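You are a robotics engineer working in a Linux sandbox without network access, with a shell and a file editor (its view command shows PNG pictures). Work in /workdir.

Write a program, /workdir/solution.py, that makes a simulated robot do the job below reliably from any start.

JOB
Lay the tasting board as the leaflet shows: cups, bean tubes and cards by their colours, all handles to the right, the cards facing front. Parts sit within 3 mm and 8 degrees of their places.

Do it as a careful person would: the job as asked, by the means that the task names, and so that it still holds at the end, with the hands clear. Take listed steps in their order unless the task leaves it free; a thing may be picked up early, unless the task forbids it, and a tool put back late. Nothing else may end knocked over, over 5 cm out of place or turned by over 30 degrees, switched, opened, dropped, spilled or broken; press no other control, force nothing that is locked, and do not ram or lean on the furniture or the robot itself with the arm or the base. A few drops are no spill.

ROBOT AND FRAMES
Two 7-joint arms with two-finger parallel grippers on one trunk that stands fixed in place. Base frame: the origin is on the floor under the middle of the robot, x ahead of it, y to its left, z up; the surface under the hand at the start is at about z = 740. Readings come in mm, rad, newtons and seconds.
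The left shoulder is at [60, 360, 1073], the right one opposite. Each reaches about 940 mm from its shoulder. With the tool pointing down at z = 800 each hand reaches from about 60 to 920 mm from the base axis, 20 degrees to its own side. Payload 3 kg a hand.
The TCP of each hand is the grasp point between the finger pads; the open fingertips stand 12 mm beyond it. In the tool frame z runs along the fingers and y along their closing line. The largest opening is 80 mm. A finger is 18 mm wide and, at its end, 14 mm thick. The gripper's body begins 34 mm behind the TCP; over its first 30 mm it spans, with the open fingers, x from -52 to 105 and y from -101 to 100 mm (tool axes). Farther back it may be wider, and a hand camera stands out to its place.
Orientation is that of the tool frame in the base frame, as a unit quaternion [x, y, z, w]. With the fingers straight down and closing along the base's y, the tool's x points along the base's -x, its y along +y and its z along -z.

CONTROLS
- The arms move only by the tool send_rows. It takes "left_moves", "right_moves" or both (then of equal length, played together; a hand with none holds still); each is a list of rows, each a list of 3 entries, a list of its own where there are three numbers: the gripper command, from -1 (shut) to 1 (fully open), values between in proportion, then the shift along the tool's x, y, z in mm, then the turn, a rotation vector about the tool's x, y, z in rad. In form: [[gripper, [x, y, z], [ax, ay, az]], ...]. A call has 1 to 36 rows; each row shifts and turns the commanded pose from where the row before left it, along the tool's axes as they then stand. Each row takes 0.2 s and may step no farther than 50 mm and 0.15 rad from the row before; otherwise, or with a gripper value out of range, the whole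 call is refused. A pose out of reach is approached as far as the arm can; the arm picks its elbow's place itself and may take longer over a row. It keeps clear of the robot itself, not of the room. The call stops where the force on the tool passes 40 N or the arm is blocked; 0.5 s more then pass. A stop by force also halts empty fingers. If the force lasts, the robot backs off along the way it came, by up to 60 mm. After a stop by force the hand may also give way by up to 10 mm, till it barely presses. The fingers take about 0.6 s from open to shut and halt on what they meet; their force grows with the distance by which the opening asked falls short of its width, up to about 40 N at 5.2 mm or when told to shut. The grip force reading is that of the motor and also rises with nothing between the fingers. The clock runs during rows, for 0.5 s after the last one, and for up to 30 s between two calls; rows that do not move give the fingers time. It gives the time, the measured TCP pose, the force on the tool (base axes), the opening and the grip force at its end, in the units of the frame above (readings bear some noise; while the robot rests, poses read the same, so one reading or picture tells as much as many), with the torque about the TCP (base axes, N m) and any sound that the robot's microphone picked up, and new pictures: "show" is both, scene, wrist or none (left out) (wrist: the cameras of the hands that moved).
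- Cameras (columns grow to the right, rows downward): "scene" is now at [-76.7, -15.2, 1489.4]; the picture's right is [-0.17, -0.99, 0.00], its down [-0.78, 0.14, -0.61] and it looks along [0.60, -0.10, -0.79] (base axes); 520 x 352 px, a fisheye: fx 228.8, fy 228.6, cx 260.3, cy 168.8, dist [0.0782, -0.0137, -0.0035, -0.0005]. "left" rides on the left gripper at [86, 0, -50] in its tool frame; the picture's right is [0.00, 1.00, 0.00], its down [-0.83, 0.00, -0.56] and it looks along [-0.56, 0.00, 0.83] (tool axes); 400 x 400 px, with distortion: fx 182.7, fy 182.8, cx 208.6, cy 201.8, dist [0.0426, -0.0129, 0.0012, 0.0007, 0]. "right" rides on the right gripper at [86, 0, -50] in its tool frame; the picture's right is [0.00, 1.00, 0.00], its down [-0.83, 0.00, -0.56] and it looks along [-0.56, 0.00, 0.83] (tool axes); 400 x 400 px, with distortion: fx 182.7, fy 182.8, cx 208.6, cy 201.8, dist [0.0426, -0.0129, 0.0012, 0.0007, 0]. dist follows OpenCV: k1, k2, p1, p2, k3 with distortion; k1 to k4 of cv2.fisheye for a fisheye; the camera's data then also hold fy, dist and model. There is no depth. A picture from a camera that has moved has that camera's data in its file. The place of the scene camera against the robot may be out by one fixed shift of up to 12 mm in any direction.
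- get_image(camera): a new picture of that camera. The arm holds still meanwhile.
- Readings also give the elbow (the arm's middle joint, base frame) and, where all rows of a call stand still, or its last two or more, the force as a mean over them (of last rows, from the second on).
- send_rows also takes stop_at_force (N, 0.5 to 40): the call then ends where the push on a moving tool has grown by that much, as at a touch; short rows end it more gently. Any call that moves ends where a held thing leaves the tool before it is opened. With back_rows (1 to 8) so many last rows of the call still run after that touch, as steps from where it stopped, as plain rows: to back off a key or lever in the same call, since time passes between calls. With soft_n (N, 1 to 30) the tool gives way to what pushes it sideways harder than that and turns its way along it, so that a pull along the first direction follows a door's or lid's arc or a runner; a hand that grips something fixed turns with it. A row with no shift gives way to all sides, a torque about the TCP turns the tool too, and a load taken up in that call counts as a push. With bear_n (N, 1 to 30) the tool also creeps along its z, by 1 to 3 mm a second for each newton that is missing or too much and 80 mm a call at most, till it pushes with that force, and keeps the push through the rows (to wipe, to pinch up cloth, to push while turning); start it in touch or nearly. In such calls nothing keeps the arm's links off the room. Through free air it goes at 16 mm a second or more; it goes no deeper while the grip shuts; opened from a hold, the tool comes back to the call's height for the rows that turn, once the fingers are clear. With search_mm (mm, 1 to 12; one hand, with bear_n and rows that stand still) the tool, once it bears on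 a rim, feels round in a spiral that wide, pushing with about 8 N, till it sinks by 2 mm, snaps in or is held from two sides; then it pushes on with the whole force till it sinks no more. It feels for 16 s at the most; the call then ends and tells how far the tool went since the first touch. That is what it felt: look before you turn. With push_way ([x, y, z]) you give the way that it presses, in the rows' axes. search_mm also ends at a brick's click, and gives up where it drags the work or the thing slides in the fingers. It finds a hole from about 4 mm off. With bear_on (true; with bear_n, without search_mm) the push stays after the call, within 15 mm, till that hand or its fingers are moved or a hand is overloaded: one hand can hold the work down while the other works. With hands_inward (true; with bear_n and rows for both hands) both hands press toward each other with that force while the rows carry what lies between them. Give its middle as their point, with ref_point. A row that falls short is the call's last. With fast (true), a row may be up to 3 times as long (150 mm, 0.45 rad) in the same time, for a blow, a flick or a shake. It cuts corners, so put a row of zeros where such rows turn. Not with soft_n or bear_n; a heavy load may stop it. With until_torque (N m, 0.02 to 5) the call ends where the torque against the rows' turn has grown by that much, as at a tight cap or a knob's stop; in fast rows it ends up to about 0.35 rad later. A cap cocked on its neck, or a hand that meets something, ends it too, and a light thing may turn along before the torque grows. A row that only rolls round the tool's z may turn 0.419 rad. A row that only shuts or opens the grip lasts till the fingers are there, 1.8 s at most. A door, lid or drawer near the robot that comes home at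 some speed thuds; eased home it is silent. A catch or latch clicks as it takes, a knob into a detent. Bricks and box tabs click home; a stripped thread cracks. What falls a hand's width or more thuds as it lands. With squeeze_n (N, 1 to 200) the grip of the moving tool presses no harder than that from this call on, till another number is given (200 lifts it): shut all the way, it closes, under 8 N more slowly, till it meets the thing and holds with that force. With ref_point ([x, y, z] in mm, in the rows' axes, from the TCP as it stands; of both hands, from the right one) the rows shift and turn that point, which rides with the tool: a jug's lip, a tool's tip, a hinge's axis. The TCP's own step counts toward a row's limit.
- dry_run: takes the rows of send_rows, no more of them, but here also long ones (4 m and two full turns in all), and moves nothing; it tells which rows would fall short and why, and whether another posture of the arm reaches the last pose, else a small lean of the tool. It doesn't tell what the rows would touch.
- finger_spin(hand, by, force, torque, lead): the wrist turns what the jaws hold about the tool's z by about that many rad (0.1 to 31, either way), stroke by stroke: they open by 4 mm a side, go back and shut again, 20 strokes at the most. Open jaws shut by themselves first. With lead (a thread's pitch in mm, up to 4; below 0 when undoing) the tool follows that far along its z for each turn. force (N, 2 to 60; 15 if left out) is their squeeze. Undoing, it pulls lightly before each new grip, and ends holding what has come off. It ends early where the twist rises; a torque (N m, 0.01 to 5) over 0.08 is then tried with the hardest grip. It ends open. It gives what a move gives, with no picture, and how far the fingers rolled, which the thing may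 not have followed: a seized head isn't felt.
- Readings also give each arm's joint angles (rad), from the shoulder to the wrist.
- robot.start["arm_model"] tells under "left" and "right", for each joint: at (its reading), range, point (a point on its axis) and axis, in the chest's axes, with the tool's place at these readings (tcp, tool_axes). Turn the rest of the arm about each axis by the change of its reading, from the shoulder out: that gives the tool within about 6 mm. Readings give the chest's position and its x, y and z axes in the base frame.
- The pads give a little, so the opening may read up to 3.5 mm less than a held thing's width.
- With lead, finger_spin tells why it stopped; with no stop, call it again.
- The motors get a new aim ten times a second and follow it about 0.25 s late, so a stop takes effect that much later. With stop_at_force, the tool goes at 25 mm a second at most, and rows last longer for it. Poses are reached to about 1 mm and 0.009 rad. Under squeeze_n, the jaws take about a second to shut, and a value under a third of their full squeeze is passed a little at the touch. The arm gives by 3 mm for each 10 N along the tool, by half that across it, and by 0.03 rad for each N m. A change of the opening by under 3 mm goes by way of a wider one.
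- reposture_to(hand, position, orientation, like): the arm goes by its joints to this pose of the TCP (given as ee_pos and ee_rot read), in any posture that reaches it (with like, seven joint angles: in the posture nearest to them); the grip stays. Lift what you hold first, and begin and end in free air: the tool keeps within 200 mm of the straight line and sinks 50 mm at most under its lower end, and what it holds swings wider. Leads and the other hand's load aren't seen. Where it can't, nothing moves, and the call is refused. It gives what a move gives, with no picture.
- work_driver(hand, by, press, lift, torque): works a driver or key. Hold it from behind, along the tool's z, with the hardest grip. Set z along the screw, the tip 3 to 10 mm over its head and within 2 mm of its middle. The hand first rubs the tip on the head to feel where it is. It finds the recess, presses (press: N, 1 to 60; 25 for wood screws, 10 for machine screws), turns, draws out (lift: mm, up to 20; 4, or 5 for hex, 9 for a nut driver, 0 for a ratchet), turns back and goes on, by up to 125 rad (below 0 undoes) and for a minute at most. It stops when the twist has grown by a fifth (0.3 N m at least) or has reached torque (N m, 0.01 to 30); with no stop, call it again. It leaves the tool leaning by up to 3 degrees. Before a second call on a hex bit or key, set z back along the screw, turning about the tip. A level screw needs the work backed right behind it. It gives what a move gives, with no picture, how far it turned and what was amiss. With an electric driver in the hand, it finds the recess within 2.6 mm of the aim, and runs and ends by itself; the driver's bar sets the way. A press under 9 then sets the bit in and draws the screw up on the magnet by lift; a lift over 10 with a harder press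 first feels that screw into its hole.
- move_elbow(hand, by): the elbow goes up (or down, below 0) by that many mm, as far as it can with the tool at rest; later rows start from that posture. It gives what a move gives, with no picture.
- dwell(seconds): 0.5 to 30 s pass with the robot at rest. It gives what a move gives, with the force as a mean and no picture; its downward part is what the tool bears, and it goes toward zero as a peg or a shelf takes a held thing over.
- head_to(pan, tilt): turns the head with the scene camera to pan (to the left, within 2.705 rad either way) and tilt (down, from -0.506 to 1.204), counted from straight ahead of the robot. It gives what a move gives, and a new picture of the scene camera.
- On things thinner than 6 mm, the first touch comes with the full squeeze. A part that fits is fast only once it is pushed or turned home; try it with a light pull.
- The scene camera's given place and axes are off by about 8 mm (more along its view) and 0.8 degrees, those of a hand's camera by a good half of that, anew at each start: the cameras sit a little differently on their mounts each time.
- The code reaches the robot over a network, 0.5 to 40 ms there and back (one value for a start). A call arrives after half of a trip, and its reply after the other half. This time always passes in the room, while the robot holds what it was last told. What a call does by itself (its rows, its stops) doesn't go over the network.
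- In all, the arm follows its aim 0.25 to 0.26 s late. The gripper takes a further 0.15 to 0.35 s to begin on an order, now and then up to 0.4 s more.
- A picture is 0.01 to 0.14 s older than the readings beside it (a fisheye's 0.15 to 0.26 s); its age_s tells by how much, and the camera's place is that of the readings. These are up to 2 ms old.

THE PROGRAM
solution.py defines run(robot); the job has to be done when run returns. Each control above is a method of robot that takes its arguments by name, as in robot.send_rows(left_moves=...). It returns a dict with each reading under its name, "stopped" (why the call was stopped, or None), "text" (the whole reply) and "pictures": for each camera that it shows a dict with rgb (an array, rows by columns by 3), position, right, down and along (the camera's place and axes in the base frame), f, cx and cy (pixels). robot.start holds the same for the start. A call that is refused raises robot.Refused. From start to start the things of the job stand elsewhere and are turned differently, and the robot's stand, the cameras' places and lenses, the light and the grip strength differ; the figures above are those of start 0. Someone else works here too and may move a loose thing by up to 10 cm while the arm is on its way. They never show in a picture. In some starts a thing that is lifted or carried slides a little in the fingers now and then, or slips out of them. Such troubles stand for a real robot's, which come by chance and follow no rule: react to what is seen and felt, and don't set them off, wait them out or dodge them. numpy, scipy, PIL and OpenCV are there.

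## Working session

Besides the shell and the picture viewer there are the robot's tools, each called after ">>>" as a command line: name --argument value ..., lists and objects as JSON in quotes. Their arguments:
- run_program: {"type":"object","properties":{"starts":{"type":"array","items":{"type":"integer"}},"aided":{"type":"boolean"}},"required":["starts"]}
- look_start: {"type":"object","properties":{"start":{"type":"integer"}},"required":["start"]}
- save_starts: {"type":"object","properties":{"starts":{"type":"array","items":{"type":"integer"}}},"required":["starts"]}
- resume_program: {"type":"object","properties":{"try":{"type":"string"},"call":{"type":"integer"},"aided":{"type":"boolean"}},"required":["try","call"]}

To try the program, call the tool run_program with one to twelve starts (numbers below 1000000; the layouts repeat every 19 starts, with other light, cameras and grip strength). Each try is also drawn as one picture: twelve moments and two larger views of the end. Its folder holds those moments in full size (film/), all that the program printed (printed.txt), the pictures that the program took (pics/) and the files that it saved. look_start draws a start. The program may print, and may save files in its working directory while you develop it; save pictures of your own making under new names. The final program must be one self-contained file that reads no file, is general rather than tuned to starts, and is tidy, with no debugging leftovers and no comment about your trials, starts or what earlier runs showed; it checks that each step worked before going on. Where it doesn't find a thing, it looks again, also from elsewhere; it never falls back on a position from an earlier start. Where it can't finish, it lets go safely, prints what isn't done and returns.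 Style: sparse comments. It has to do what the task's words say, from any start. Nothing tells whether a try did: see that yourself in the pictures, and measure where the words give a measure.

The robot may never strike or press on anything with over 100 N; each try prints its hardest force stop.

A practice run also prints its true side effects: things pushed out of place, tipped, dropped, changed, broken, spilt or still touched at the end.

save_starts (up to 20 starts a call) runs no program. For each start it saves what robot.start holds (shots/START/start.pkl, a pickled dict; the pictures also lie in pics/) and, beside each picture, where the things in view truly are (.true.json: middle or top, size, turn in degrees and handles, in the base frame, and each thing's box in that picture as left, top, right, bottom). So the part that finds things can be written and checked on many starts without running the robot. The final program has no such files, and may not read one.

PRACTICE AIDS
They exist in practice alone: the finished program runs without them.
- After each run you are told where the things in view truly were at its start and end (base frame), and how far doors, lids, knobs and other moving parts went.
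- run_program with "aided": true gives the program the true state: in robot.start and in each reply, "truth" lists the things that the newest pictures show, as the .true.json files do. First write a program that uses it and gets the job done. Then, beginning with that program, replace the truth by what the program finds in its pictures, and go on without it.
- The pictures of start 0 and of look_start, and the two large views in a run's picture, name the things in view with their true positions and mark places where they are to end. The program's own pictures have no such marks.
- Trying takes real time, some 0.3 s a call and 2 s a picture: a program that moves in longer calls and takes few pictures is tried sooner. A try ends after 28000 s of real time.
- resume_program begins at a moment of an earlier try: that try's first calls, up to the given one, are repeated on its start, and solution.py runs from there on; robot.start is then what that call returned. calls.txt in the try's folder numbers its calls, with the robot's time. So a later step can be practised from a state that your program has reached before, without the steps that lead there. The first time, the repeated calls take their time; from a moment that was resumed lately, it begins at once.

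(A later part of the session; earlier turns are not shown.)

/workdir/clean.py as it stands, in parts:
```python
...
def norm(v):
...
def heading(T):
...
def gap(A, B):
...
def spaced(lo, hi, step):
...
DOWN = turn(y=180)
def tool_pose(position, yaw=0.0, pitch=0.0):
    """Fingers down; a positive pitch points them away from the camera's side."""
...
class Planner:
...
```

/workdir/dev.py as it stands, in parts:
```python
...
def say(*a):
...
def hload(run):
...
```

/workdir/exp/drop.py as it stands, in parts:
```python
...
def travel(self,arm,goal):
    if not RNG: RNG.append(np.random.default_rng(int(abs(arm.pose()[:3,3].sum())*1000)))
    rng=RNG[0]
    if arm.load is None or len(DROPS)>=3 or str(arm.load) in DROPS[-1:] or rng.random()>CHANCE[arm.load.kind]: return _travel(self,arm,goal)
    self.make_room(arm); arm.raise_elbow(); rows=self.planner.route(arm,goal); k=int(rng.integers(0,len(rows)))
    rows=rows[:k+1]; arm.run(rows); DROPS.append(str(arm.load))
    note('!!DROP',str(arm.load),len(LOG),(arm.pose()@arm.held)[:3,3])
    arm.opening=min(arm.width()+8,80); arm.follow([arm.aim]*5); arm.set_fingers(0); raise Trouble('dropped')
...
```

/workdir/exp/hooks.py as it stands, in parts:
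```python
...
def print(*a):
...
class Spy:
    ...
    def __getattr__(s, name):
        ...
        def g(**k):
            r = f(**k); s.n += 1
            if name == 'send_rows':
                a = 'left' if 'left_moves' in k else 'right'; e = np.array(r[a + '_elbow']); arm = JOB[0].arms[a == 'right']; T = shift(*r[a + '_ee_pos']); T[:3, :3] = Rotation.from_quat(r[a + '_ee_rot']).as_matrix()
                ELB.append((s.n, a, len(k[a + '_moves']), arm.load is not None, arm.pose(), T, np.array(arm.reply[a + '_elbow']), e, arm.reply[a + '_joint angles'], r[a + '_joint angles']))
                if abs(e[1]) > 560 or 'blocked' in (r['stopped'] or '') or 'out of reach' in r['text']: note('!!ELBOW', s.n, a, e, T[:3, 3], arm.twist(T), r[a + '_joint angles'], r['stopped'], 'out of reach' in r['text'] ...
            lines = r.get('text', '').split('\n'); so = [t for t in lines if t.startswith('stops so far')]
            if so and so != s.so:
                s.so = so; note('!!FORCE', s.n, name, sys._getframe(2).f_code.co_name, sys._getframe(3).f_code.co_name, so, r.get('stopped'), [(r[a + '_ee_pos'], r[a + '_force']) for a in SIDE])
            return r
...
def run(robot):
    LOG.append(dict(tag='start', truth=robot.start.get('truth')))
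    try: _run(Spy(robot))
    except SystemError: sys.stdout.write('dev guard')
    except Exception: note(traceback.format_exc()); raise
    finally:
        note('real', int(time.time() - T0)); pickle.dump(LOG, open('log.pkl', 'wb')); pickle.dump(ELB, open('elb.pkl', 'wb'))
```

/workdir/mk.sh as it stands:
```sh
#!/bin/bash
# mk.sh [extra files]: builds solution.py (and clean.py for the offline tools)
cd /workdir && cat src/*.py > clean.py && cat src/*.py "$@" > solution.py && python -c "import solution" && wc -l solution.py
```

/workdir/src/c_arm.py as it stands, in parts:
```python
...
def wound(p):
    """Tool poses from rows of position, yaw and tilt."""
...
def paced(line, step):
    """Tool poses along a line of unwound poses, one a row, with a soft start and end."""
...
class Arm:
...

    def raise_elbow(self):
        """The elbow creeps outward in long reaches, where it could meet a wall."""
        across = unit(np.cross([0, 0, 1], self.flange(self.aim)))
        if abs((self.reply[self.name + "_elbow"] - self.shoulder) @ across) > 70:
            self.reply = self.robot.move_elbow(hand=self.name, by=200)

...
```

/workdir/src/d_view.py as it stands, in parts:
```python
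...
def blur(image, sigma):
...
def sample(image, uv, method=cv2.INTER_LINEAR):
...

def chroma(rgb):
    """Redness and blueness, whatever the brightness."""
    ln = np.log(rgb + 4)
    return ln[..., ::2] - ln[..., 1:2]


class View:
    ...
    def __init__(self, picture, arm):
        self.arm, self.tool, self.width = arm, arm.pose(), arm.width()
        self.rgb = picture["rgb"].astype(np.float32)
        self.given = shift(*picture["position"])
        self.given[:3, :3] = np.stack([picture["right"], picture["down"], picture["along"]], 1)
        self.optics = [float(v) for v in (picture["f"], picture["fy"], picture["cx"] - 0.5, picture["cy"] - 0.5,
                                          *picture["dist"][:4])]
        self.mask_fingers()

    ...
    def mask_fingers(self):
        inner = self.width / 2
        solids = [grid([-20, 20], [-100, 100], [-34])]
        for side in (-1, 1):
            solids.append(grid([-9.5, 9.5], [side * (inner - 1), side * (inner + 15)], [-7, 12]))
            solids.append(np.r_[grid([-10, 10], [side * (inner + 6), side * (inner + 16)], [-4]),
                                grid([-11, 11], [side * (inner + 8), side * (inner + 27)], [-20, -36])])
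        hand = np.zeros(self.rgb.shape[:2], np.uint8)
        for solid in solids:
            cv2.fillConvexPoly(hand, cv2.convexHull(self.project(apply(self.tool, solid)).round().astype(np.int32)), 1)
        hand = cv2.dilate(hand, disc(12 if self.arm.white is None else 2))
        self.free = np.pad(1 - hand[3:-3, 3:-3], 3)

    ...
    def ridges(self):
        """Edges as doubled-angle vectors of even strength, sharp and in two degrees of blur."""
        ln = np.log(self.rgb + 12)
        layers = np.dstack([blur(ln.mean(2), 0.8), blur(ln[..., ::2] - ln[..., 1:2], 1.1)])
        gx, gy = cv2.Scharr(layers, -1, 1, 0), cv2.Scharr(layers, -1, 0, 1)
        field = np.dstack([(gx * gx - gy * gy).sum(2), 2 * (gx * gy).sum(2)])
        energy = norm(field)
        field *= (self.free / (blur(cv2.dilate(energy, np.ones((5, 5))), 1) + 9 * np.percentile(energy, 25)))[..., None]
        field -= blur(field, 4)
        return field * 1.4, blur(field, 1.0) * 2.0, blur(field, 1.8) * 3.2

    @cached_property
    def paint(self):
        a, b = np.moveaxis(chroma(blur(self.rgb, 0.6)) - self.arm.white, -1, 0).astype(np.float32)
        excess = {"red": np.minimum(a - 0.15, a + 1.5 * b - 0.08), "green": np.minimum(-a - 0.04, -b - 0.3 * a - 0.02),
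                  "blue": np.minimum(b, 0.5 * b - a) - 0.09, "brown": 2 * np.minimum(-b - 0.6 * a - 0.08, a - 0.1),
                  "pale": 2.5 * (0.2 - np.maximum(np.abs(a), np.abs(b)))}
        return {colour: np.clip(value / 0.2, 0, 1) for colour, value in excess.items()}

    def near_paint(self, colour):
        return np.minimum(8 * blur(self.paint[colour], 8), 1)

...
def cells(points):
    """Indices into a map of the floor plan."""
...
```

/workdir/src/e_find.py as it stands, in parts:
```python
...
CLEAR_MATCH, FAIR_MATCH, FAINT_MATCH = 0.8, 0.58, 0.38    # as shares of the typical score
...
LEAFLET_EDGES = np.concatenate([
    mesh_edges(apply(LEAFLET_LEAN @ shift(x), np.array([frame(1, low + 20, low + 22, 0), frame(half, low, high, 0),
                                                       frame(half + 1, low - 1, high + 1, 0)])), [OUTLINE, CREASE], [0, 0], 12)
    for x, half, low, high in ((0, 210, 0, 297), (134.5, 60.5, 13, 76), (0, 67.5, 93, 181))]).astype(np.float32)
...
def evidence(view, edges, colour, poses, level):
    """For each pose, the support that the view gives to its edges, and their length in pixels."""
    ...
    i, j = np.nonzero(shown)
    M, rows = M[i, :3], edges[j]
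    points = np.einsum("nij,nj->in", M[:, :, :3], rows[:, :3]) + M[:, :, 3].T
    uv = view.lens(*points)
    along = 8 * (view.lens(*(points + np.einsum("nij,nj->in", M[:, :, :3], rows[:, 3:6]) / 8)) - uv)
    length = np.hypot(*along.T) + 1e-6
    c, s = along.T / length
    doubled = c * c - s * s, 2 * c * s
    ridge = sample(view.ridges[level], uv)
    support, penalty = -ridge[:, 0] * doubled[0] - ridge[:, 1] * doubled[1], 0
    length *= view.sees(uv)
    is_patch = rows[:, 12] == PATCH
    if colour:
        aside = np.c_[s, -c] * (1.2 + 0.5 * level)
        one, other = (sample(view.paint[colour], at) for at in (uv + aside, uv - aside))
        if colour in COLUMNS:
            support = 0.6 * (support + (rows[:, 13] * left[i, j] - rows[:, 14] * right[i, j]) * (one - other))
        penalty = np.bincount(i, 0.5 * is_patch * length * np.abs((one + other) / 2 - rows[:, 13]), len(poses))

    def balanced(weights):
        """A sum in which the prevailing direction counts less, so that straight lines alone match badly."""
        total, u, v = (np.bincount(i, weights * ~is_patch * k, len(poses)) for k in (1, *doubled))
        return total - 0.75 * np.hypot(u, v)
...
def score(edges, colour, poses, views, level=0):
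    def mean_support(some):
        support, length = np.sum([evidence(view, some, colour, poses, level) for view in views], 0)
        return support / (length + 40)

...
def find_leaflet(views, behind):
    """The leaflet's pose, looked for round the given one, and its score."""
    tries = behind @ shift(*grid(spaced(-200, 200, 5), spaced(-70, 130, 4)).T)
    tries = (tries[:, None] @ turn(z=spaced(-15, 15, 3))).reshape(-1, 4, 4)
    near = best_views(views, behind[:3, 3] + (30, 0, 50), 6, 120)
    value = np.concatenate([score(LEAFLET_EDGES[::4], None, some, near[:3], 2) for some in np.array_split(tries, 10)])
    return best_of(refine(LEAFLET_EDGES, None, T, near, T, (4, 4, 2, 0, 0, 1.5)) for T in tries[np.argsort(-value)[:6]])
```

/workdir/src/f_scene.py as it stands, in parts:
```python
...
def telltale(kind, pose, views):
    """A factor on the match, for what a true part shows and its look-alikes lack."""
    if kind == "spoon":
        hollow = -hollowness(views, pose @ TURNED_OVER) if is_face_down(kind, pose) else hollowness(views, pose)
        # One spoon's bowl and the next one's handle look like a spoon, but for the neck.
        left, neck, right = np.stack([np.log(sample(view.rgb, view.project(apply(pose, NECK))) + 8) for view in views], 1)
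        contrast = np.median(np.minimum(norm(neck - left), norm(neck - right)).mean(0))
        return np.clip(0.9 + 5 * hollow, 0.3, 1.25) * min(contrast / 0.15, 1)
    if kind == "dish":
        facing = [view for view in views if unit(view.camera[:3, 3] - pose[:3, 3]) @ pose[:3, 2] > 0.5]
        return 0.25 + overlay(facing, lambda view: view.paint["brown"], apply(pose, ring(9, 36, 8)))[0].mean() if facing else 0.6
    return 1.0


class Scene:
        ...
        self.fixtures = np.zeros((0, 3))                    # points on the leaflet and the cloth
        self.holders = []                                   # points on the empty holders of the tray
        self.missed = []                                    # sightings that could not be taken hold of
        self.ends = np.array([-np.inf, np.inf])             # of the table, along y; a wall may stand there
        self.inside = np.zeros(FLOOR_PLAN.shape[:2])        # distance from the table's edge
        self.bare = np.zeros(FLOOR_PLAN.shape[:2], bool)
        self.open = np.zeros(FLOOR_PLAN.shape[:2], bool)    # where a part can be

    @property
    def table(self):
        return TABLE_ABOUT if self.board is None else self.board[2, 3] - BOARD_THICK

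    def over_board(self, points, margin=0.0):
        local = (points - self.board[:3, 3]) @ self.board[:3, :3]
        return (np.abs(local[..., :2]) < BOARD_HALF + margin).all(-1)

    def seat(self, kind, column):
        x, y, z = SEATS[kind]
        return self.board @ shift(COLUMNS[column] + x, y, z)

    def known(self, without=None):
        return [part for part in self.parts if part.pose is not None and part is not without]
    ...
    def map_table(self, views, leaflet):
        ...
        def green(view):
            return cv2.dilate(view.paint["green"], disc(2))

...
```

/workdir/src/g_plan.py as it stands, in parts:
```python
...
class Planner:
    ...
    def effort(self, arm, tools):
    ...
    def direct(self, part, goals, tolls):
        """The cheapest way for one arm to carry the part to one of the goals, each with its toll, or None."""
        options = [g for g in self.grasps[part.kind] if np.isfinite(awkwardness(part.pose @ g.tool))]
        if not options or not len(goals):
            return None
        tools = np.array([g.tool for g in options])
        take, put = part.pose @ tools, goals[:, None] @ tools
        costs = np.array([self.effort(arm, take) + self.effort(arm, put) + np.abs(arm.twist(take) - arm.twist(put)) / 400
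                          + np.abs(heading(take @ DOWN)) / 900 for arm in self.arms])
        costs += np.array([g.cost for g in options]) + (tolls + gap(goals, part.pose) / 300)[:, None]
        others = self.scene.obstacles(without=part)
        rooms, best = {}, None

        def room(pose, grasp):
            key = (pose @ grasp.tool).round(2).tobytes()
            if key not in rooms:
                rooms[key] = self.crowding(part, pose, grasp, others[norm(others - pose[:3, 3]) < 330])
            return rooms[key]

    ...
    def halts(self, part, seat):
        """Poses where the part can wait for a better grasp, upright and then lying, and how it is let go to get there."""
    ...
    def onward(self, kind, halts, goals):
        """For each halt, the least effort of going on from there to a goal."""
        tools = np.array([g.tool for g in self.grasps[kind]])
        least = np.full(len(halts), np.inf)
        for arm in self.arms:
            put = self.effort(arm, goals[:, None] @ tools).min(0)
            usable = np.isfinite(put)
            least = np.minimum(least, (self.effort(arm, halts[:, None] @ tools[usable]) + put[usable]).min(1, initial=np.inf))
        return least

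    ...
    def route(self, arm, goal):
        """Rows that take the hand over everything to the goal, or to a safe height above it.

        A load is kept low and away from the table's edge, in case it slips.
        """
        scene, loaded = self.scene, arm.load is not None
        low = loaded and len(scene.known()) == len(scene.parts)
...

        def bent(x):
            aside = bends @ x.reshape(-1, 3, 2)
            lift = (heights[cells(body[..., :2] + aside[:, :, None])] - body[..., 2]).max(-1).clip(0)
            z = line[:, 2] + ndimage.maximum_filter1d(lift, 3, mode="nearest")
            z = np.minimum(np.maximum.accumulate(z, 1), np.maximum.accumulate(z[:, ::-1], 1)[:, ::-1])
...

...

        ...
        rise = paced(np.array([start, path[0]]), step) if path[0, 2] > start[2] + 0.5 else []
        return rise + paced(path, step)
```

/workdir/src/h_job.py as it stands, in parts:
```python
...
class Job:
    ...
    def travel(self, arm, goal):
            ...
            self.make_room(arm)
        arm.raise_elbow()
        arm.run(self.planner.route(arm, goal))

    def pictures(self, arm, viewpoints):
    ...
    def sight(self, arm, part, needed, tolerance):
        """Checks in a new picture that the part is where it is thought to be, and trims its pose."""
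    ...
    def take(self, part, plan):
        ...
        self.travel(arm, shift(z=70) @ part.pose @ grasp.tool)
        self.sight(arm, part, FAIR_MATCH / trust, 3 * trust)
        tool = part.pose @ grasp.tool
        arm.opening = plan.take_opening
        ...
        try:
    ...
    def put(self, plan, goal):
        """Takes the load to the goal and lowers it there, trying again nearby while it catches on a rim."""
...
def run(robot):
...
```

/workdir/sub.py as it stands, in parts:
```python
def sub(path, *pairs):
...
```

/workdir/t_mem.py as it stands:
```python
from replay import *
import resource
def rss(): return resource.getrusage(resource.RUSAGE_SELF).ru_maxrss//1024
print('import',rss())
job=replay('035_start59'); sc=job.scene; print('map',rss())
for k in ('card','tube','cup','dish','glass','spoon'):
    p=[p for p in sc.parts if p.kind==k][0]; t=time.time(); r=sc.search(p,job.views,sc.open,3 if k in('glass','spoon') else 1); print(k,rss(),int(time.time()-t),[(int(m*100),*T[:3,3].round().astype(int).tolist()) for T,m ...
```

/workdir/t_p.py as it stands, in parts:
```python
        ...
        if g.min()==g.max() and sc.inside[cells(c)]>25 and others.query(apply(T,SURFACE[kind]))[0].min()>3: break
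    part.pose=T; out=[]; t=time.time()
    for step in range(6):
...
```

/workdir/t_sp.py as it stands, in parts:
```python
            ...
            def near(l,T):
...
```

```bash
cd /workdir && export OMP_NUM_THREADS=1 && grep -n "paint\[\|\.paint\b\|\.rgb\|ridges" src/*.py | cut -c1-170; cat > e1.py <<'EOF'
from sub import *
sub('src/d_view.py',
'''def chroma(rgb):''','''def packed(layer):
    """One byte a value, for the layers that are kept."""
    return np.clip(layer * 64 + 128.5, 0, 255).astype(np.uint8)


def unpacked(values):
    return values / np.float32(64) - 2


def chroma(rgb):''',
'''        self.rgb = picture["rgb"].astype(np.float32)
''','''        self.pixels = picture["rgb"]
''',
'''    @property
    def camera(self):''','''    @property
    def rgb(self):
        return self.pixels.astype(np.float32)

    @property
    def camera(self):''',
"np.zeros(self.rgb.shape[:2], np.uint8)","np.zeros(self.pixels.shape[:2], np.uint8)",
"        return field * 1.4, blur(field, 1.0) * 2.0, blur(field, 1.8) * 3.2","        return packed(field * 1.4), packed(blur(field, 1.0) * 2.0), packed(blur(field, 1.8) * 3.2)",
"    def paint(self):","    def paints(self):",
'''        return {colour: np.clip(value / 0.2, 0, 1) for colour, value in excess.items()}
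''','''        return {colour: packed(np.clip(value / 0.2, 0, 1)) for colour, value in excess.items()}

    def paint(self, colour):
        return unpacked(self.paints[colour])
''',
"blur(self.paint[colour], 8)","blur(self.paint(colour), 8)")
sub('src/e_find.py',
"sample(view.ridges[level], uv)","unpacked(sample(view.ridges[level], uv))",
"(sample(view.paint[colour], at) for","(unpacked(sample(view.paints[colour], at)) for",
'''        support, length = np.sum([evidence(view, some, colour, poses, level) for view in views], 0)
''','''        batches = np.array_split(poses, len(poses) * len(some) // 60000 + 1)
        support, length = sum(np.hstack([evidence(view, some, colour, batch, level) for batch in batches]) for view in views)
''',
'''    value = np.concatenate([score(LEAFLET_EDGES[::4], None, some, near[:3], 2) for some in np.array_split(tries, 10)])
''','''    value = score(LEAFLET_EDGES[::4], None, tries, near[:3], 2)
''')
sub('src/f_scene.py','view.paint["brown"]','view.paint("brown")','view.paint["green"]','view.paint("green")')
sub('src/c_arm.py',
'''    def raise_elbow(self):
        """The elbow creeps outward in long reaches, where it could meet a wall."""
''','''    def legs(self, line):
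        """The line of unwound poses in pieces over which the elbow creeps but little; a wrist near its end drives it most."""
        steps, twist = np.diff(line, axis=0), np.abs(self.twist(wound(line)))
        creep = norm(steps[:, 4:]) / 40 + np.diff(np.maximum(twist, 110)).clip(0) / 22
        if self.load is None:
            creep += norm(steps[:, :3]) / 400 + np.abs(np.diff(twist)) / 250
        creep = np.cumsum(creep)
        cuts = np.unique(np.r_[0, np.searchsorted(creep, spaced(0, creep[-1], 1)[1:-1]) + 1, len(steps)])
        return [line[first:last + 1] for first, last in zip(cuts, cuts[1:])]

    def raise_elbow(self):
        """The elbow creeps sideways as the arm moves, and could meet a wall."""
''')
sub('src/g_plan.py',
'''        """Rows that take the hand over everything to the goal, or to a safe height above it.
''','''        """Legs, each a list of rows, that take the hand over everything to the goal or to a safe height above it.
''',
'''        return rise + paced(path, step)
''','''        first, *others = (paced(leg, step) for leg in arm.legs(path))
        return [rise + first] + others
''',
'''        def bent(x):
            aside = bends @ x.reshape(-1, 3, 2)
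            lift = (heights[cells(body[..., :2] + aside[:, :, None])] - body[..., 2]).max(-1).clip(0)
''','''        def bent(x):
            aside = bends @ x.reshape(-1, 3, 2)
            lift = np.array([(heights[cells(body[..., :2] + one[:, None])] - body[..., 2]).max(-1).clip(0) for one in aside])
''',
'''        take, put = part.pose @ tools, goals[:, None] @ tools
        costs = np.array([self.effort(arm, take) + self.effort(arm, put) + np.abs(arm.twist(take) - arm.twist(put)) / 400
                          + np.abs(heading(take @ DOWN)) / 900 for arm in self.arms])
        costs += np.array([g.cost for g in options]) + (tolls + gap(goals, part.pose) / 300)[:, None]
''','''        take, costs = part.pose @ tools, []
        for arm in self.arms:
            taking, twist = self.effort(arm, take) + np.abs(heading(take @ DOWN)) / 900, arm.twist(take)
            costs.append([taking + self.effort(arm, goal @ tools) + np.abs(twist - arm.twist(goal @ tools)) / 400 for goal in goals])
        costs = np.array(costs) + [g.cost for g in options] + (tolls + gap(goals, part.pose) / 300)[:, None]
''',
'''            put = self.effort(arm, goals[:, None] @ tools).min(0)
            usable = np.isfinite(put)
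            least = np.minimum(least, (self.effort(arm, halts[:, None] @ tools[usable]) + put[usable]).min(1, initial=np.inf))
''','''            put = np.min([self.effort(arm, goal @ tools) for goal in goals], 0)
            usable = np.isfinite(put)
            least = np.minimum(least, [(self.effort(arm, halt @ tools[usable]) + put[usable]).min(initial=np.inf) for halt in halts])
''')
sub('src/h_job.py','''        arm.raise_elbow()
        arm.run(self.planner.route(arm, goal))
''','''        for leg in self.planner.route(arm, goal):
            arm.raise_elbow()
            arm.run(leg)
''',
'''        self.sight(arm, part, FAIR_MATCH / trust, 3 * trust)
''','''        arm.raise_elbow()
        self.sight(arm, part, FAIR_MATCH / trust, 3 * trust)
''')
sub('exp/drop.py',"rows=self.planner.route(arm,goal);","rows=sum(self.planner.route(arm,goal),[]);")
EOF
python e1.py && ./mk.sh && python t_mem.py
```

```text
src/d_view.py:30:        self.rgb = picture["rgb"].astype(np.float32)
src/d_view.py:60:        hand = np.zeros(self.rgb.shape[:2], np.uint8)
src/d_view.py:70:    def ridges(self):
src/d_view.py:72:        ln = np.log(self.rgb + 12)
src/d_view.py:83:        a, b = np.moveaxis(chroma(blur(self.rgb, 0.6)) - self.arm.white, -1, 0).astype(np.float32)
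src/d_view.py:90:        return np.minimum(8 * blur(self.paint[colour], 8), 1)
src/d_view.py:93:        light = np.log(blur(self.rgb.min(2), 1.1) + 12)
src/d_view.py:98:        return (chroma(self.rgb) - self.arm.white).astype(np.float32) @ np.float32([1, -1])
src/d_view.py:101:        light = blur(self.rgb.mean(2), 1.5)
src/d_view.py:117:    lights = [sample(view.rgb, uv).mean(1) ** 2 for view in views for uv in [view.project(points)] if view.sees(uv).all()]
src/d_view.py:152:    redness, count = overlay(views, lambda v: np.clip(chroma(v.rgb)[..., 0] - np.median(chroma(v.rgb)[..., 0]), -0.3, 0.3),
src/d_view.py:173:    profile = sum(sample(view.rgb, line + along[:, None] * k, cv2.INTER_CUBIC) for k in (-0.7, 0, 0.7)) / 3
src/d_view.py:208:    colours = [sample(view.rgb, uv)[view.sees(uv)] for view in views for uv in [view.project(wood)]]
src/e_find.py:125:    ridge = sample(view.ridges[level], uv)
src/e_find.py:131:        one, other = (sample(view.paint[colour], at) for at in (uv + aside, uv - aside))
src/e_find.py:170:    pose, value = refine(edges[edges[:, 2] > hidden], part.paint, pose, views, pivot, spread, **options)
src/e_find.py:180:    best = tries[score(edges_of(part.kind, pose), part.paint, tries, [view], 2).argmax()]
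src/f_scene.py:31:    inner, rim, outer = np.mean([np.log(sample(view.rgb, view.project(rings)).mean(-1) + 8) for view in views], 0)
src/f_scene.py:40:        left, neck, right = np.stack([np.log(sample(view.rgb, view.project(apply(pose, NECK))) + 8) for view in views], 1)
src/f_scene.py:45:        return 0.25 + overlay(facing, lambda view: view.paint["brown"], apply(pose, ring(9, 36, 8)))[0].mean() if facing else 0.6
src/f_scene.py:110:            return cv2.dilate(view.paint["green"], disc(2))
src/f_scene.py:153:        pose = variants[score(edges_of(kind, pose), part.paint, variants, views, 0 if kind == "spoon" else 1).argmax()]
src/f_scene.py:156:            pose = variants[score(FINE[kind][FINE[kind][:, 12] == HANDLE], part.paint, variants, views, 1).argmax()]
src/f_scene.py:204:            rough = sweep(edges, part.paint, turned, self.spots(part, views, region, turned), views, 4 + 4 * wanted)
1864 solution.py
import 104
map 197
card 217 2 [(132, 482, -322, 748)]
tube 227 0 [(88, 597, -394, 748)]
cup 229 7 [(105, 547, 375, 748)]
dish 232 2 [(124, 711, 255, 740)]
glass 232 3 [(89, 315, 95, 740), (83, 334, 266, 748), (80, 520, 274, 748)]
spoon 241 8 [(169, 496, -459, 756), (155, 378, -467, 756), (151, 613, -452, 756), (41, 502, -467, 746)]
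```

```bash
cd /workdir && export OMP_NUM_THREADS=1 && sed -i 's/^    part.pose=T; out=\[\]/    part.pose=T; out=[]/' t_p.py && cat >> t_p.py <<'EOF'
import resource; print('rss',resource.getrusage(resource.RUSAGE_SELF).ru_maxrss//1024)
EOF
python t_p.py 032_start38 tube 6; cat > t_lg.py <<'EOF'
from dev import *
L,arms,sc=hload('035_start59'); l=[l for l in L if l['tag']=='take'][0]; sc.board=l['board']
for p,(k,c,T) in zip(sc.parts,l['parts']): p.pose=T
pl=Planner(sc,list(arms.values())); a=arms['right']; a.load=None; a.l=l
for s,g in [(a.home,tool_pose((409,-461,865),180)),(tool_pose((391,97,850),90),tool_pose((527,-404,865),180)),(tool_pose((391,97,850),90),a.home),(a.home,a.home),(tool_pose((500,-300,900),0,-22),tool_pose((640,-300,900),0,-22))]:
    a.aim=s; t=time.time(); legs=pl.route(a,g); say([(len(x),int(a.twist(x[-1]))) for x in legs],gap(legs[-1][-1],g),time.time()-t)
import resource; print('rss',resource.getrusage(resource.RUSAGE_SELF).ru_maxrss//1024)
EOF
python t_lg.py; sed -i "s/note('real', int(time.time() - T0));/import resource; note('real', int(time.time() - T0), 'rss', resource.getrusage(resource.RUSAGE_SELF).ru_maxrss \/\/ 1024, len(LOG));/" exp/hooks.py; sed -i "s/if abs(e\[1\]) > 560 or/if abs(e[1]) > 520 and len(k[a + '_moves']) > 6 or/" exp/hooks.py; ./mk.sh exp/hooks.py exp/drop.py; rm -rf runs/035_start5[357] runs/035_start6[56] runs/035_start5[468]/pics
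```

```text
2 [609, -288, 758] r6:40>50 0s
1 [565, -39, 774] r5:2>2 lean90@[430, -21] r8:30>60 4s
1 [603, -153, 774] r4:30>60 0s
0 [691, -89, 774] r6:15>15 lean90@[478, -65] l6:40>50 2s
1 [620, -11, 774] r6:2>2 lean90@[452, -12] l8:40>50 2s
2 [608, -369, 758] dig[] r7:30>60 lean0@[620, -536] r1:0>0 4s
rss 207
[(14, 57), (10, 118), (4, 135), (4, 151)] 0.0 0.0
[(10, 65), (7, 114), (4, 129), (3, 140)] 0.0 0.1
[(11, -32), (11, -36)] 0.0 0.1
[(1, -36)] 0.0 0.0
[(6, -50)] 0.0 0.0
rss 176
1955 solution.py
```

>>> run_program --starts '[69,70,72,74,76,79,84,85]' --aided true

```text
start 69: the program ran to its end; ended at 2170 s after 1517 calls; force stops 0; side effects: none; picture: runs/036_start69/film.png
truly, at the start (base frame, mm): tasting board middle [513.0, 4.0, 752.0], turned -84.0 degrees; red origin card middle [528.0, -272.0, 779.0], turned -87.0 degrees; red bean tube middle [642.0, -345.0, 791.0], turned -87.0 degrees; small water glass middle [788.0, 359.0, 762.0], turned -83.0 degrees; red tasting cup middle [610.0, 394.0, 774.0], turned -70.0 degrees; tasting spoon middle [422.0, -416.0, 759.0], turned 3.0 degrees; green origin card middle [648.0, -266.0, 779.0], turned -87.0 degrees; green bean tube middle [432.0, -356.0, 791.0], turned -87.0 degrees; small water glass middle [470.0, 581.0, 776.0], turned -165.0 degrees; green tasting cup middle [421.0, 393.0, 774.0], turned -105.0 degrees; tasting spoon middle [540.0, -410.0, 759.0], turned 3.0 degrees; blue origin card middle [408.0, -278.0, 779.0], turned -87.0 degrees; blue bean tube middle [537.0, -351.0, 791.0], turned -87.0 degrees; small water glass middle [610.0, 286.0, 784.0], turned -74.0 degrees; blue tasting cup middle [520.0, 395.0, 774.0], turned -55.0 degrees; tasting spoon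 middle [658.0, -404.0, 759.0], turned 3.0 degrees
truly, at the end (base frame, mm): tasting board middle [513.0, 4.0, 752.0], turned -84.0 degrees; red origin card middle [580.0, 147.0, 781.0], turned -84.0 degrees; red bean tube middle [531.0, 115.0, 789.0], turned -36.0 degrees; small water glass middle [549.0, -51.0, 790.0], turned -36.0 degrees; red tasting cup middle [462.0, 133.0, 780.0], turned -84.0 degrees; tasting spoon middle [412.0, 130.0, 764.0], turned -84.0 degrees; green origin card middle [594.0, 44.0, 787.0], turned -65.0 degrees; green bean tube middle [542.0, 7.0, 789.0], turned -39.0 degrees; small water glass middle [538.0, 57.0, 790.0], turned 142.0 degrees; green tasting cup middle [472.0, 25.0, 780.0], turned -85.0 degrees; tasting spoon middle [423.0, 24.0, 764.0], turned -84.0 degrees; blue origin card middle [602.0, -68.0, 781.0], turned -84.0 degrees; blue bean tube middle [554.0, -100.0, 789.0], turned -51.0 degrees; small water glass middle [526.0, 164.0, 790.0], turned -98.0 degrees; blue tasting cup middle [483.0, -82.0, 780.0], turned -84.0 degrees; tasting spoon middle [433.0, -85.0, 764.0], turned -84.0 degrees
the right hand holds nothing
dropped
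the green card may not be where it should be
Not done: card of the green column

start 70: the program ran to its end; ended at 947 s after 618 calls; force stops 0; side effects: none; picture: runs/036_start70/film.png
truly, at the start (base frame, mm): tasting board middle [530.0, 118.0, 752.0], turned 98.0 degrees; red origin card middle [475.0, -164.0, 779.0], turned -93.0 degrees; red bean tube middle [581.0, -248.0, 791.0], turned -93.0 degrees; small water glass middle [334.0, 236.0, 776.0], turned -109.0 degrees; red tasting cup middle [560.0, 494.0, 774.0], turned -70.0 degrees; tasting spoon middle [356.0, -297.0, 759.0], turned -3.0 degrees; green origin card middle [595.0, -170.0, 779.0], turned -93.0 degrees; green bean tube middle [371.0, -239.0, 791.0], turned -93.0 degrees; small water glass middle [719.0, 493.0, 776.0], turned -139.0 degrees; green tasting cup middle [371.0, 493.0, 774.0], turned -105.0 degrees; tasting spoon middle [473.0, -302.0, 759.0], turned -3.0 degrees; blue origin card middle [355.0, -159.0, 779.0], turned -93.0 degrees; blue bean tube middle [476.0, -243.0, 791.0], turned -93.0 degrees; small water glass middle [343.0, 76.0, 776.0], turned 118.0 degrees; blue tasting cup middle [470.0, 495.0, 774.0], turned -55.0 degrees; tasting spoon middle [591.0, -308.0, 759.0], turned -3.0 degrees
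truly, at the end (base frame, mm): tasting board middle [530.0, 118.0, 752.0], turned 98.0 degrees; red origin card middle [467.0, -27.0, 781.0], turned 98.0 degrees; red bean tube middle [514.0, 8.0, 789.0], turned -70.0 degrees; small water glass middle [507.0, 65.0, 790.0], turned -116.0 degrees; red tasting cup middle [586.0, -9.0, 780.0], turned 97.0 degrees; tasting spoon middle [606.0, 208.0, 764.0], turned 98.0 degrees; green origin card middle [453.0, 80.0, 781.0], turned 98.0 degrees; green bean tube middle [500.0, 115.0, 789.0], turned -70.0 degrees; small water glass middle [493.0, 171.0, 790.0], turned -174.0 degrees; green tasting cup middle [571.0, 98.0, 780.0], turned 97.0 degrees; tasting spoon middle [620.0, 102.0, 764.0], turned 98.0 degrees; blue origin card middle [439.0, 186.0, 781.0], turned 98.0 degrees; blue bean tube middle [486.0, 222.0, 789.0], turned -55.0 degrees; small water glass middle [522.0, -43.0, 790.0], turned 126.0 degrees; blue tasting cup middle [556.0, 205.0, 780.0], turned 98.0 degrees; tasting spoon middle [635.0, -7.0, 764.0], turned 98.0 degrees
the left hand holds nothing
dropped
The board is laid.

start 72: the program ran to its end; ended at 1149 s after 748 calls; force stops 0; side effects: none; picture: runs/036_start72/film.png
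truly, at the start (base frame, mm): tasting board middle [623.0, -90.0, 752.0], turned 99.0 degrees; red origin card middle [608.0, -363.0, 779.0], turned -90.0 degrees; red bean tube middle [719.0, -442.0, 791.0], turned -90.0 degrees; small water glass middle [435.0, 179.0, 784.0], turned 59.0 degrees; red tasting cup middle [665.0, 308.0, 774.0], turned -73.0 degrees; tasting spoon middle [496.0, -501.0, 759.0], turned 0.0 degrees; green origin card middle [728.0, -363.0, 779.0], turned -90.0 degrees; green bean tube middle [509.0, -442.0, 791.0], turned -90.0 degrees; small water glass middle [555.0, 211.0, 784.0], turned -93.0 degrees; green tasting cup middle [476.0, 317.0, 774.0], turned -108.0 degrees; tasting spoon middle [614.0, -501.0, 759.0], turned 0.0 degrees; blue origin card middle [488.0, -363.0, 779.0], turned -90.0 degrees; blue bean tube middle [614.0, -442.0, 791.0], turned -90.0 degrees; small water glass middle [637.0, 208.0, 784.0], turned -93.0 degrees; blue tasting cup middle [575.0, 313.0, 774.0], turned -58.0 degrees; tasting spoon middle [732.0, -501.0, 759.0], turned 0.0 degrees
truly, at the end (base frame, mm): tasting board middle [623.0, -90.0, 752.0], turned 99.0 degrees; red origin card middle [564.0, -237.0, 781.0], turned 99.0 degrees; red bean tube middle [612.0, -201.0, 789.0], turned -66.0 degrees; small water glass middle [584.0, -38.0, 790.0], turned 39.0 degrees; red tasting cup middle [682.0, -215.0, 780.0], turned 98.0 degrees; tasting spoon middle [713.0, -105.0, 764.0], turned 99.0 degrees; green origin card middle [547.0, -131.0, 781.0], turned 99.0 degrees; green bean tube middle [594.0, -94.0, 789.0], turned -51.0 degrees; small water glass middle [602.0, -143.0, 790.0], turned -129.0 degrees; green tasting cup middle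 [665.0, -109.0, 780.0], turned 99.0 degrees; tasting spoon middle [696.0, 3.0, 764.0], turned 99.0 degrees; blue origin card middle [530.0, -23.0, 781.0], turned 99.0 degrees; blue bean tube middle [576.0, 13.0, 789.0], turned -36.0 degrees; small water glass middle [618.0, -250.0, 790.0], turned -83.0 degrees; blue tasting cup middle [648.0, -2.0, 780.0], turned 99.0 degrees; tasting spoon middle [731.0, -212.0, 764.0], turned 99.0 degrees
dropped
dropped
the right hand holds nothing
The board is laid.

start 74: the program ran to its end; ended at 1519 s after 1044 calls; force stops 0; side effects: none; picture: runs/036_start74/film.png
truly, at the start (base frame, mm): tasting board middle [616.0, -28.0, 752.0], turned -86.0 degrees; red origin card middle [587.0, -325.0, 779.0], turned -87.0 degrees; red bean tube middle [720.0, -414.0, 791.0], turned -71.0 degrees; small water glass middle [419.0, 156.0, 776.0], turned -84.0 degrees; red tasting cup middle [662.0, 370.0, 774.0], turned -66.0 degrees; tasting spoon middle [481.0, -468.0, 759.0], turned 3.0 degrees; green origin card middle [706.0, -318.0, 779.0], turned -87.0 degrees; green bean tube middle [491.0, -409.0, 791.0], turned -87.0 degrees; small water glass middle [560.0, 275.0, 784.0], turned -47.0 degrees; green tasting cup middle [456.0, 356.0, 774.0], turned -100.0 degrees; tasting spoon middle [599.0, -462.0, 759.0], turned 3.0 degrees; blue origin card middle [467.0, -331.0, 779.0], turned -87.0 degrees; blue bean tube middle [596.0, -403.0, 791.0], turned -87.0 degrees; small water glass middle [444.0, 81.0, 776.0], turned 72.0 degrees; blue tasting cup middle [554.0, 366.0, 774.0], turned -50.0 degrees; tasting spoon middle [717.0, -456.0, 759.0], turned 3.0 degrees
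truly, at the end (base frame, mm): tasting board middle [616.0, -28.0, 752.0], turned -86.0 degrees; red origin card middle [688.0, 112.0, 781.0], turned -86.0 degrees; red bean tube middle [639.0, 82.0, 789.0], turned -23.0 degrees; small water glass middle [649.0, -85.0, 790.0], turned -94.0 degrees; red tasting cup middle [569.0, 102.0, 780.0], turned -87.0 degrees; tasting spoon middle [526.0, -7.0, 764.0], turned -86.0 degrees; green origin card middle [696.0, 5.0, 781.0], turned -86.0 degrees; green bean tube middle [645.0, -27.0, 789.0], turned -53.0 degrees; small water glass middle [634.0, 131.0, 790.0], turned -58.0 degrees; green tasting cup middle [576.0, -6.0, 780.0], turned -86.0 degrees; tasting spoon middle [521.0, 101.0, 764.0], turned -85.0 degrees; blue origin card middle [703.0, -102.0, 781.0], turned -86.0 degrees; blue bean tube middle [653.0, -135.0, 789.0], turned -68.0 degrees; small water glass middle [642.0, 24.0, 790.0], turned 76.0 degrees; blue tasting cup middle [583.0, -114.0, 780.0], turned -87.0 degrees; tasting spoon middle [535.0, -114.0, 764.0], turned -86.0 degrees
the right hand holds nothing
dropped
the blue card may not be where it should be
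The board is laid.

start 76: the program ran to its end; ended at 2614 s after 1823 calls; force stops 0; side effects: none; picture: runs/036_start76/film.png
truly, at the start (base frame, mm): tasting board middle [592.0, -52.0, 752.0], turned -89.0 degrees; red origin card middle [590.0, -316.0, 779.0], turned -90.0 degrees; red bean tube middle [700.0, -395.0, 791.0], turned -90.0 degrees; small water glass middle [622.0, 220.0, 784.0], turned 174.0 degrees; red tasting cup middle [683.0, 354.0, 774.0], turned 35.0 degrees; tasting spoon middle [477.0, -454.0, 759.0], turned 0.0 degrees; green origin card middle [710.0, -316.0, 779.0], turned -90.0 degrees; green bean tube middle [490.0, -395.0, 791.0], turned -90.0 degrees; small water glass middle [698.0, 260.0, 784.0], turned -35.0 degrees; green tasting cup middle [471.0, 371.0, 774.0], turned -108.0 degrees; tasting spoon middle [595.0, -454.0, 759.0], turned 0.0 degrees; blue origin card middle [470.0, -316.0, 779.0], turned -90.0 degrees; blue bean tube middle [595.0, -395.0, 791.0], turned -90.0 degrees; small water glass middle [436.0, 152.0, 776.0], turned -162.0 degrees; blue tasting cup middle [570.0, 368.0, 774.0], turned -58.0 degrees; tasting spoon middle [713.0, -454.0, 759.0], turned 0.0 degrees
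truly, at the end (base frame, mm): tasting board middle [592.0, -52.0, 752.0], turned -89.0 degrees; red origin card middle [671.0, 85.0, 781.0], turned -89.0 degrees; red bean tube middle [621.0, 57.0, 789.0], turned -44.0 degrees; small water glass middle [620.0, 107.0, 790.0], turned 161.0 degrees; red tasting cup middle [552.0, 81.0, 780.0], turned -90.0 degrees; tasting spoon middle [503.0, 83.0, 764.0], turned -90.0 degrees; green origin card middle [680.0, -81.0, 795.0], turned -90.0 degrees; green bean tube middle [622.0, -52.0, 789.0], turned -59.0 degrees; small water glass middle [622.0, -109.0, 790.0], turned -50.0 degrees; green tasting cup middle [555.0, -27.0, 780.0], turned -83.0 degrees; tasting spoon middle [504.0, -23.0, 764.0], turned -90.0 degrees; blue origin card middle [674.0, -130.0, 781.0], turned -89.0 degrees; blue bean tube middle [623.0, -159.0, 789.0], turned -59.0 degrees; small water glass middle [622.0, -1.0, 790.0], turned -160.0 degrees; blue tasting cup middle [555.0, -135.0, 780.0], turned -89.0 degrees; tasting spoon middle [507.0, -132.0, 764.0], turned -90.0 degrees
the right hand holds nothing
dropped
the blue card may not be where it should be
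Not done: card of the green column

start 79: the program ran to its end; ended at 3541 s after 2560 calls; force stops 0; side effects: none; picture: runs/036_start79/film.png
truly, at the start (base frame, mm): tasting board middle [591.0, 111.0, 752.0], turned -93.0 degrees; red origin card middle [575.0, -171.0, 779.0], turned -87.0 degrees; red bean tube middle [690.0, -243.0, 791.0], turned -87.0 degrees; small water glass middle [429.0, 253.0, 776.0], turned 164.0 degrees; red tasting cup middle [662.0, 493.0, 774.0], turned -69.0 degrees; tasting spoon middle [471.0, -315.0, 759.0], turned 3.0 degrees; green origin card middle [695.0, -164.0, 779.0], turned -87.0 degrees; green bean tube middle [480.0, -256.0, 791.0], turned -87.0 degrees; small water glass middle [695.0, 375.0, 784.0], turned 64.0 degrees; green tasting cup middle [472.0, 489.0, 774.0], turned -104.0 degrees; tasting spoon middle [589.0, -308.0, 759.0], turned 3.0 degrees; blue origin card middle [456.0, -178.0, 779.0], turned -87.0 degrees; blue bean tube middle [585.0, -250.0, 791.0], turned -87.0 degrees; small water glass middle [438.0, 382.0, 784.0], turned 109.0 degrees; blue tasting cup middle [572.0, 492.0, 774.0], turned -54.0 degrees; tasting spoon middle [706.0, -301.0, 759.0], turned 3.0 degrees
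truly, at the end (base frame, mm): tasting board middle [591.0, 111.0, 752.0], turned -92.0 degrees; red origin card middle [679.0, 244.0, 781.0], turned -92.0 degrees; red bean tube middle [627.0, 218.0, 789.0], turned -59.0 degrees; small water glass middle [623.0, 159.0, 790.0], turned 162.0 degrees; red tasting cup middle [559.0, 246.0, 780.0], turned -93.0 degrees; tasting spoon middle [506.0, 142.0, 764.0], turned -92.0 degrees; green origin card middle [672.0, 136.0, 781.0], turned -92.0 degrees; green bean tube middle [622.0, 110.0, 789.0], turned -60.0 degrees; small water glass middle [629.0, 268.0, 790.0], turned 47.0 degrees; green tasting cup middle [554.0, 137.0, 780.0], turned -92.0 degrees; tasting spoon middle [511.0, 250.0, 764.0], turned -92.0 degrees; blue origin card middle [700.0, -45.0, 760.0], turned -124.0 degrees; blue bean tube middle [617.0, 2.0, 789.0], turned -34.0 degrees; small water glass middle [618.0, 52.0, 790.0], turned 77.0 degrees; blue tasting cup middle [549.0, 29.0, 780.0], turned -93.0 degrees; tasting spoon middle [501.0, 36.0, 764.0], turned -93.0 degrees
the green card may not be where it should be
the right hand holds nothing
dropped
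Not done: card of the blue column

start 84: the program ran to its end; ended at 2683 s after 1769 calls; force stops 0; side effects: none; picture: runs/036_start84/film.png
truly, at the start (base frame, mm): tasting board middle [494.0, -56.0, 752.0], turned -90.0 degrees; red origin card middle [490.0, -316.0, 779.0], turned -90.0 degrees; red bean tube middle [580.0, -412.0, 791.0], turned -126.0 degrees; small water glass middle [408.0, 230.0, 784.0], turned -35.0 degrees; red tasting cup middle [546.0, 352.0, 774.0], turned -68.0 degrees; tasting spoon middle [377.0, -454.0, 759.0], turned 0.0 degrees; green origin card middle [610.0, -316.0, 779.0], turned -90.0 degrees; green bean tube middle [390.0, -395.0, 791.0], turned -90.0 degrees; small water glass middle [337.0, -90.0, 776.0], turned 173.0 degrees; green tasting cup middle [357.0, 344.0, 774.0], turned -103.0 degrees; tasting spoon middle [495.0, -454.0, 759.0], turned 0.0 degrees; blue origin card middle [370.0, -316.0, 779.0], turned -90.0 degrees; blue bean tube middle [495.0, -395.0, 791.0], turned -90.0 degrees; small water glass middle [719.0, 215.0, 776.0], turned -127.0 degrees; blue tasting cup middle [456.0, 350.0, 774.0], turned -53.0 degrees; tasting spoon middle [613.0, -454.0, 759.0], turned 0.0 degrees
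truly, at the end (base frame, mm): tasting board middle [494.0, -56.0, 752.0], turned -90.0 degrees; red origin card middle [561.0, 24.0, 795.0], turned -90.0 degrees; red bean tube middle [523.0, 52.0, 789.0], turned -81.0 degrees; small water glass middle [524.0, 103.0, 790.0], turned -51.0 degrees; red tasting cup middle [456.0, 77.0, 780.0], turned -90.0 degrees; tasting spoon middle [407.0, 80.0, 764.0], turned -90.0 degrees; green origin card middle [576.0, -28.0, 781.0], turned -90.0 degrees; green bean tube middle [525.0, -55.0, 789.0], turned 30.0 degrees; small water glass middle [523.0, -5.0, 790.0], turned 129.0 degrees; green tasting cup middle [456.0, -31.0, 780.0], turned -92.0 degrees; tasting spoon middle [407.0, -28.0, 764.0], turned -90.0 degrees; blue origin card middle [576.0, -135.0, 781.0], turned 90.0 degrees; blue bean tube middle [524.0, -164.0, 789.0], turned -60.0 degrees; small water glass middle [525.0, -113.0, 790.0], turned -158.0 degrees; blue tasting cup middle [456.0, -139.0, 780.0], turned -90.0 degrees; tasting spoon middle [408.0, -135.0, 764.0], turned -90.0 degrees
the right hand holds nothing
dropped
the right hand holds nothing
Not done: card of the red column, card of the blue column

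start 85: the program ran to its end; ended at 1052 s after 689 calls; force stops 0; side effects: none; picture: runs/036_start85/film.png
truly, at the start (base frame, mm): tasting board middle [481.0, -7.0, 752.0], turned -90.0 degrees; red origin card middle [490.0, -266.0, 779.0], turned -90.0 degrees; red bean tube middle [600.0, -345.0, 791.0], turned -90.0 degrees; small water glass middle [309.0, 294.0, 784.0], turned 57.0 degrees; red tasting cup middle [534.0, 402.0, 774.0], turned -70.0 degrees; tasting spoon middle [377.0, -404.0, 759.0], turned 0.0 degrees; green origin card middle [610.0, -266.0, 779.0], turned -90.0 degrees; green bean tube middle [390.0, -345.0, 791.0], turned -90.0 degrees; small water glass middle [318.0, 146.0, 776.0], turned -6.0 degrees; green tasting cup middle [345.0, 403.0, 774.0], turned -105.0 degrees; tasting spoon middle [495.0, -404.0, 759.0], turned 0.0 degrees; blue origin card middle [370.0, -266.0, 779.0], turned -90.0 degrees; blue bean tube middle [495.0, -345.0, 791.0], turned -90.0 degrees; small water glass middle [694.0, 282.0, 776.0], turned -170.0 degrees; blue tasting cup middle [444.0, 403.0, 774.0], turned -55.0 degrees; tasting spoon middle [613.0, -404.0, 759.0], turned 0.0 degrees
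truly, at the end (base frame, mm): tasting board middle [481.0, -7.0, 752.0], turned -90.0 degrees; red origin card middle [562.0, 129.0, 781.0], turned -90.0 degrees; red bean tube middle [510.0, 101.0, 789.0], turned -45.0 degrees; small water glass middle [511.0, -65.0, 790.0], turned 12.0 degrees; red tasting cup middle [443.0, 126.0, 780.0], turned -90.0 degrees; tasting spoon middle [394.0, 129.0, 764.0], turned -90.0 degrees; green origin card middle [562.0, 21.0, 781.0], turned -90.0 degrees; green bean tube middle [511.0, -8.0, 789.0], turned -60.0 degrees; small water glass middle [510.0, 152.0, 790.0], turned 9.0 degrees; green tasting cup middle [443.0, 18.0, 780.0], turned -90.0 degrees; tasting spoon middle [394.0, 23.0, 764.0], turned -89.0 degrees; blue origin card middle [563.0, -87.0, 781.0], turned -90.0 degrees; blue bean tube middle [511.0, -114.0, 789.0], turned -60.0 degrees; small water glass middle [511.0, 43.0, 790.0], turned 160.0 degrees; blue tasting cup middle [443.0, -90.0, 780.0], turned -90.0 degrees; tasting spoon middle [394.0, -87.0, 764.0], turned -91.0 degrees
the spoon may not be where it should be
The board is laid.
```

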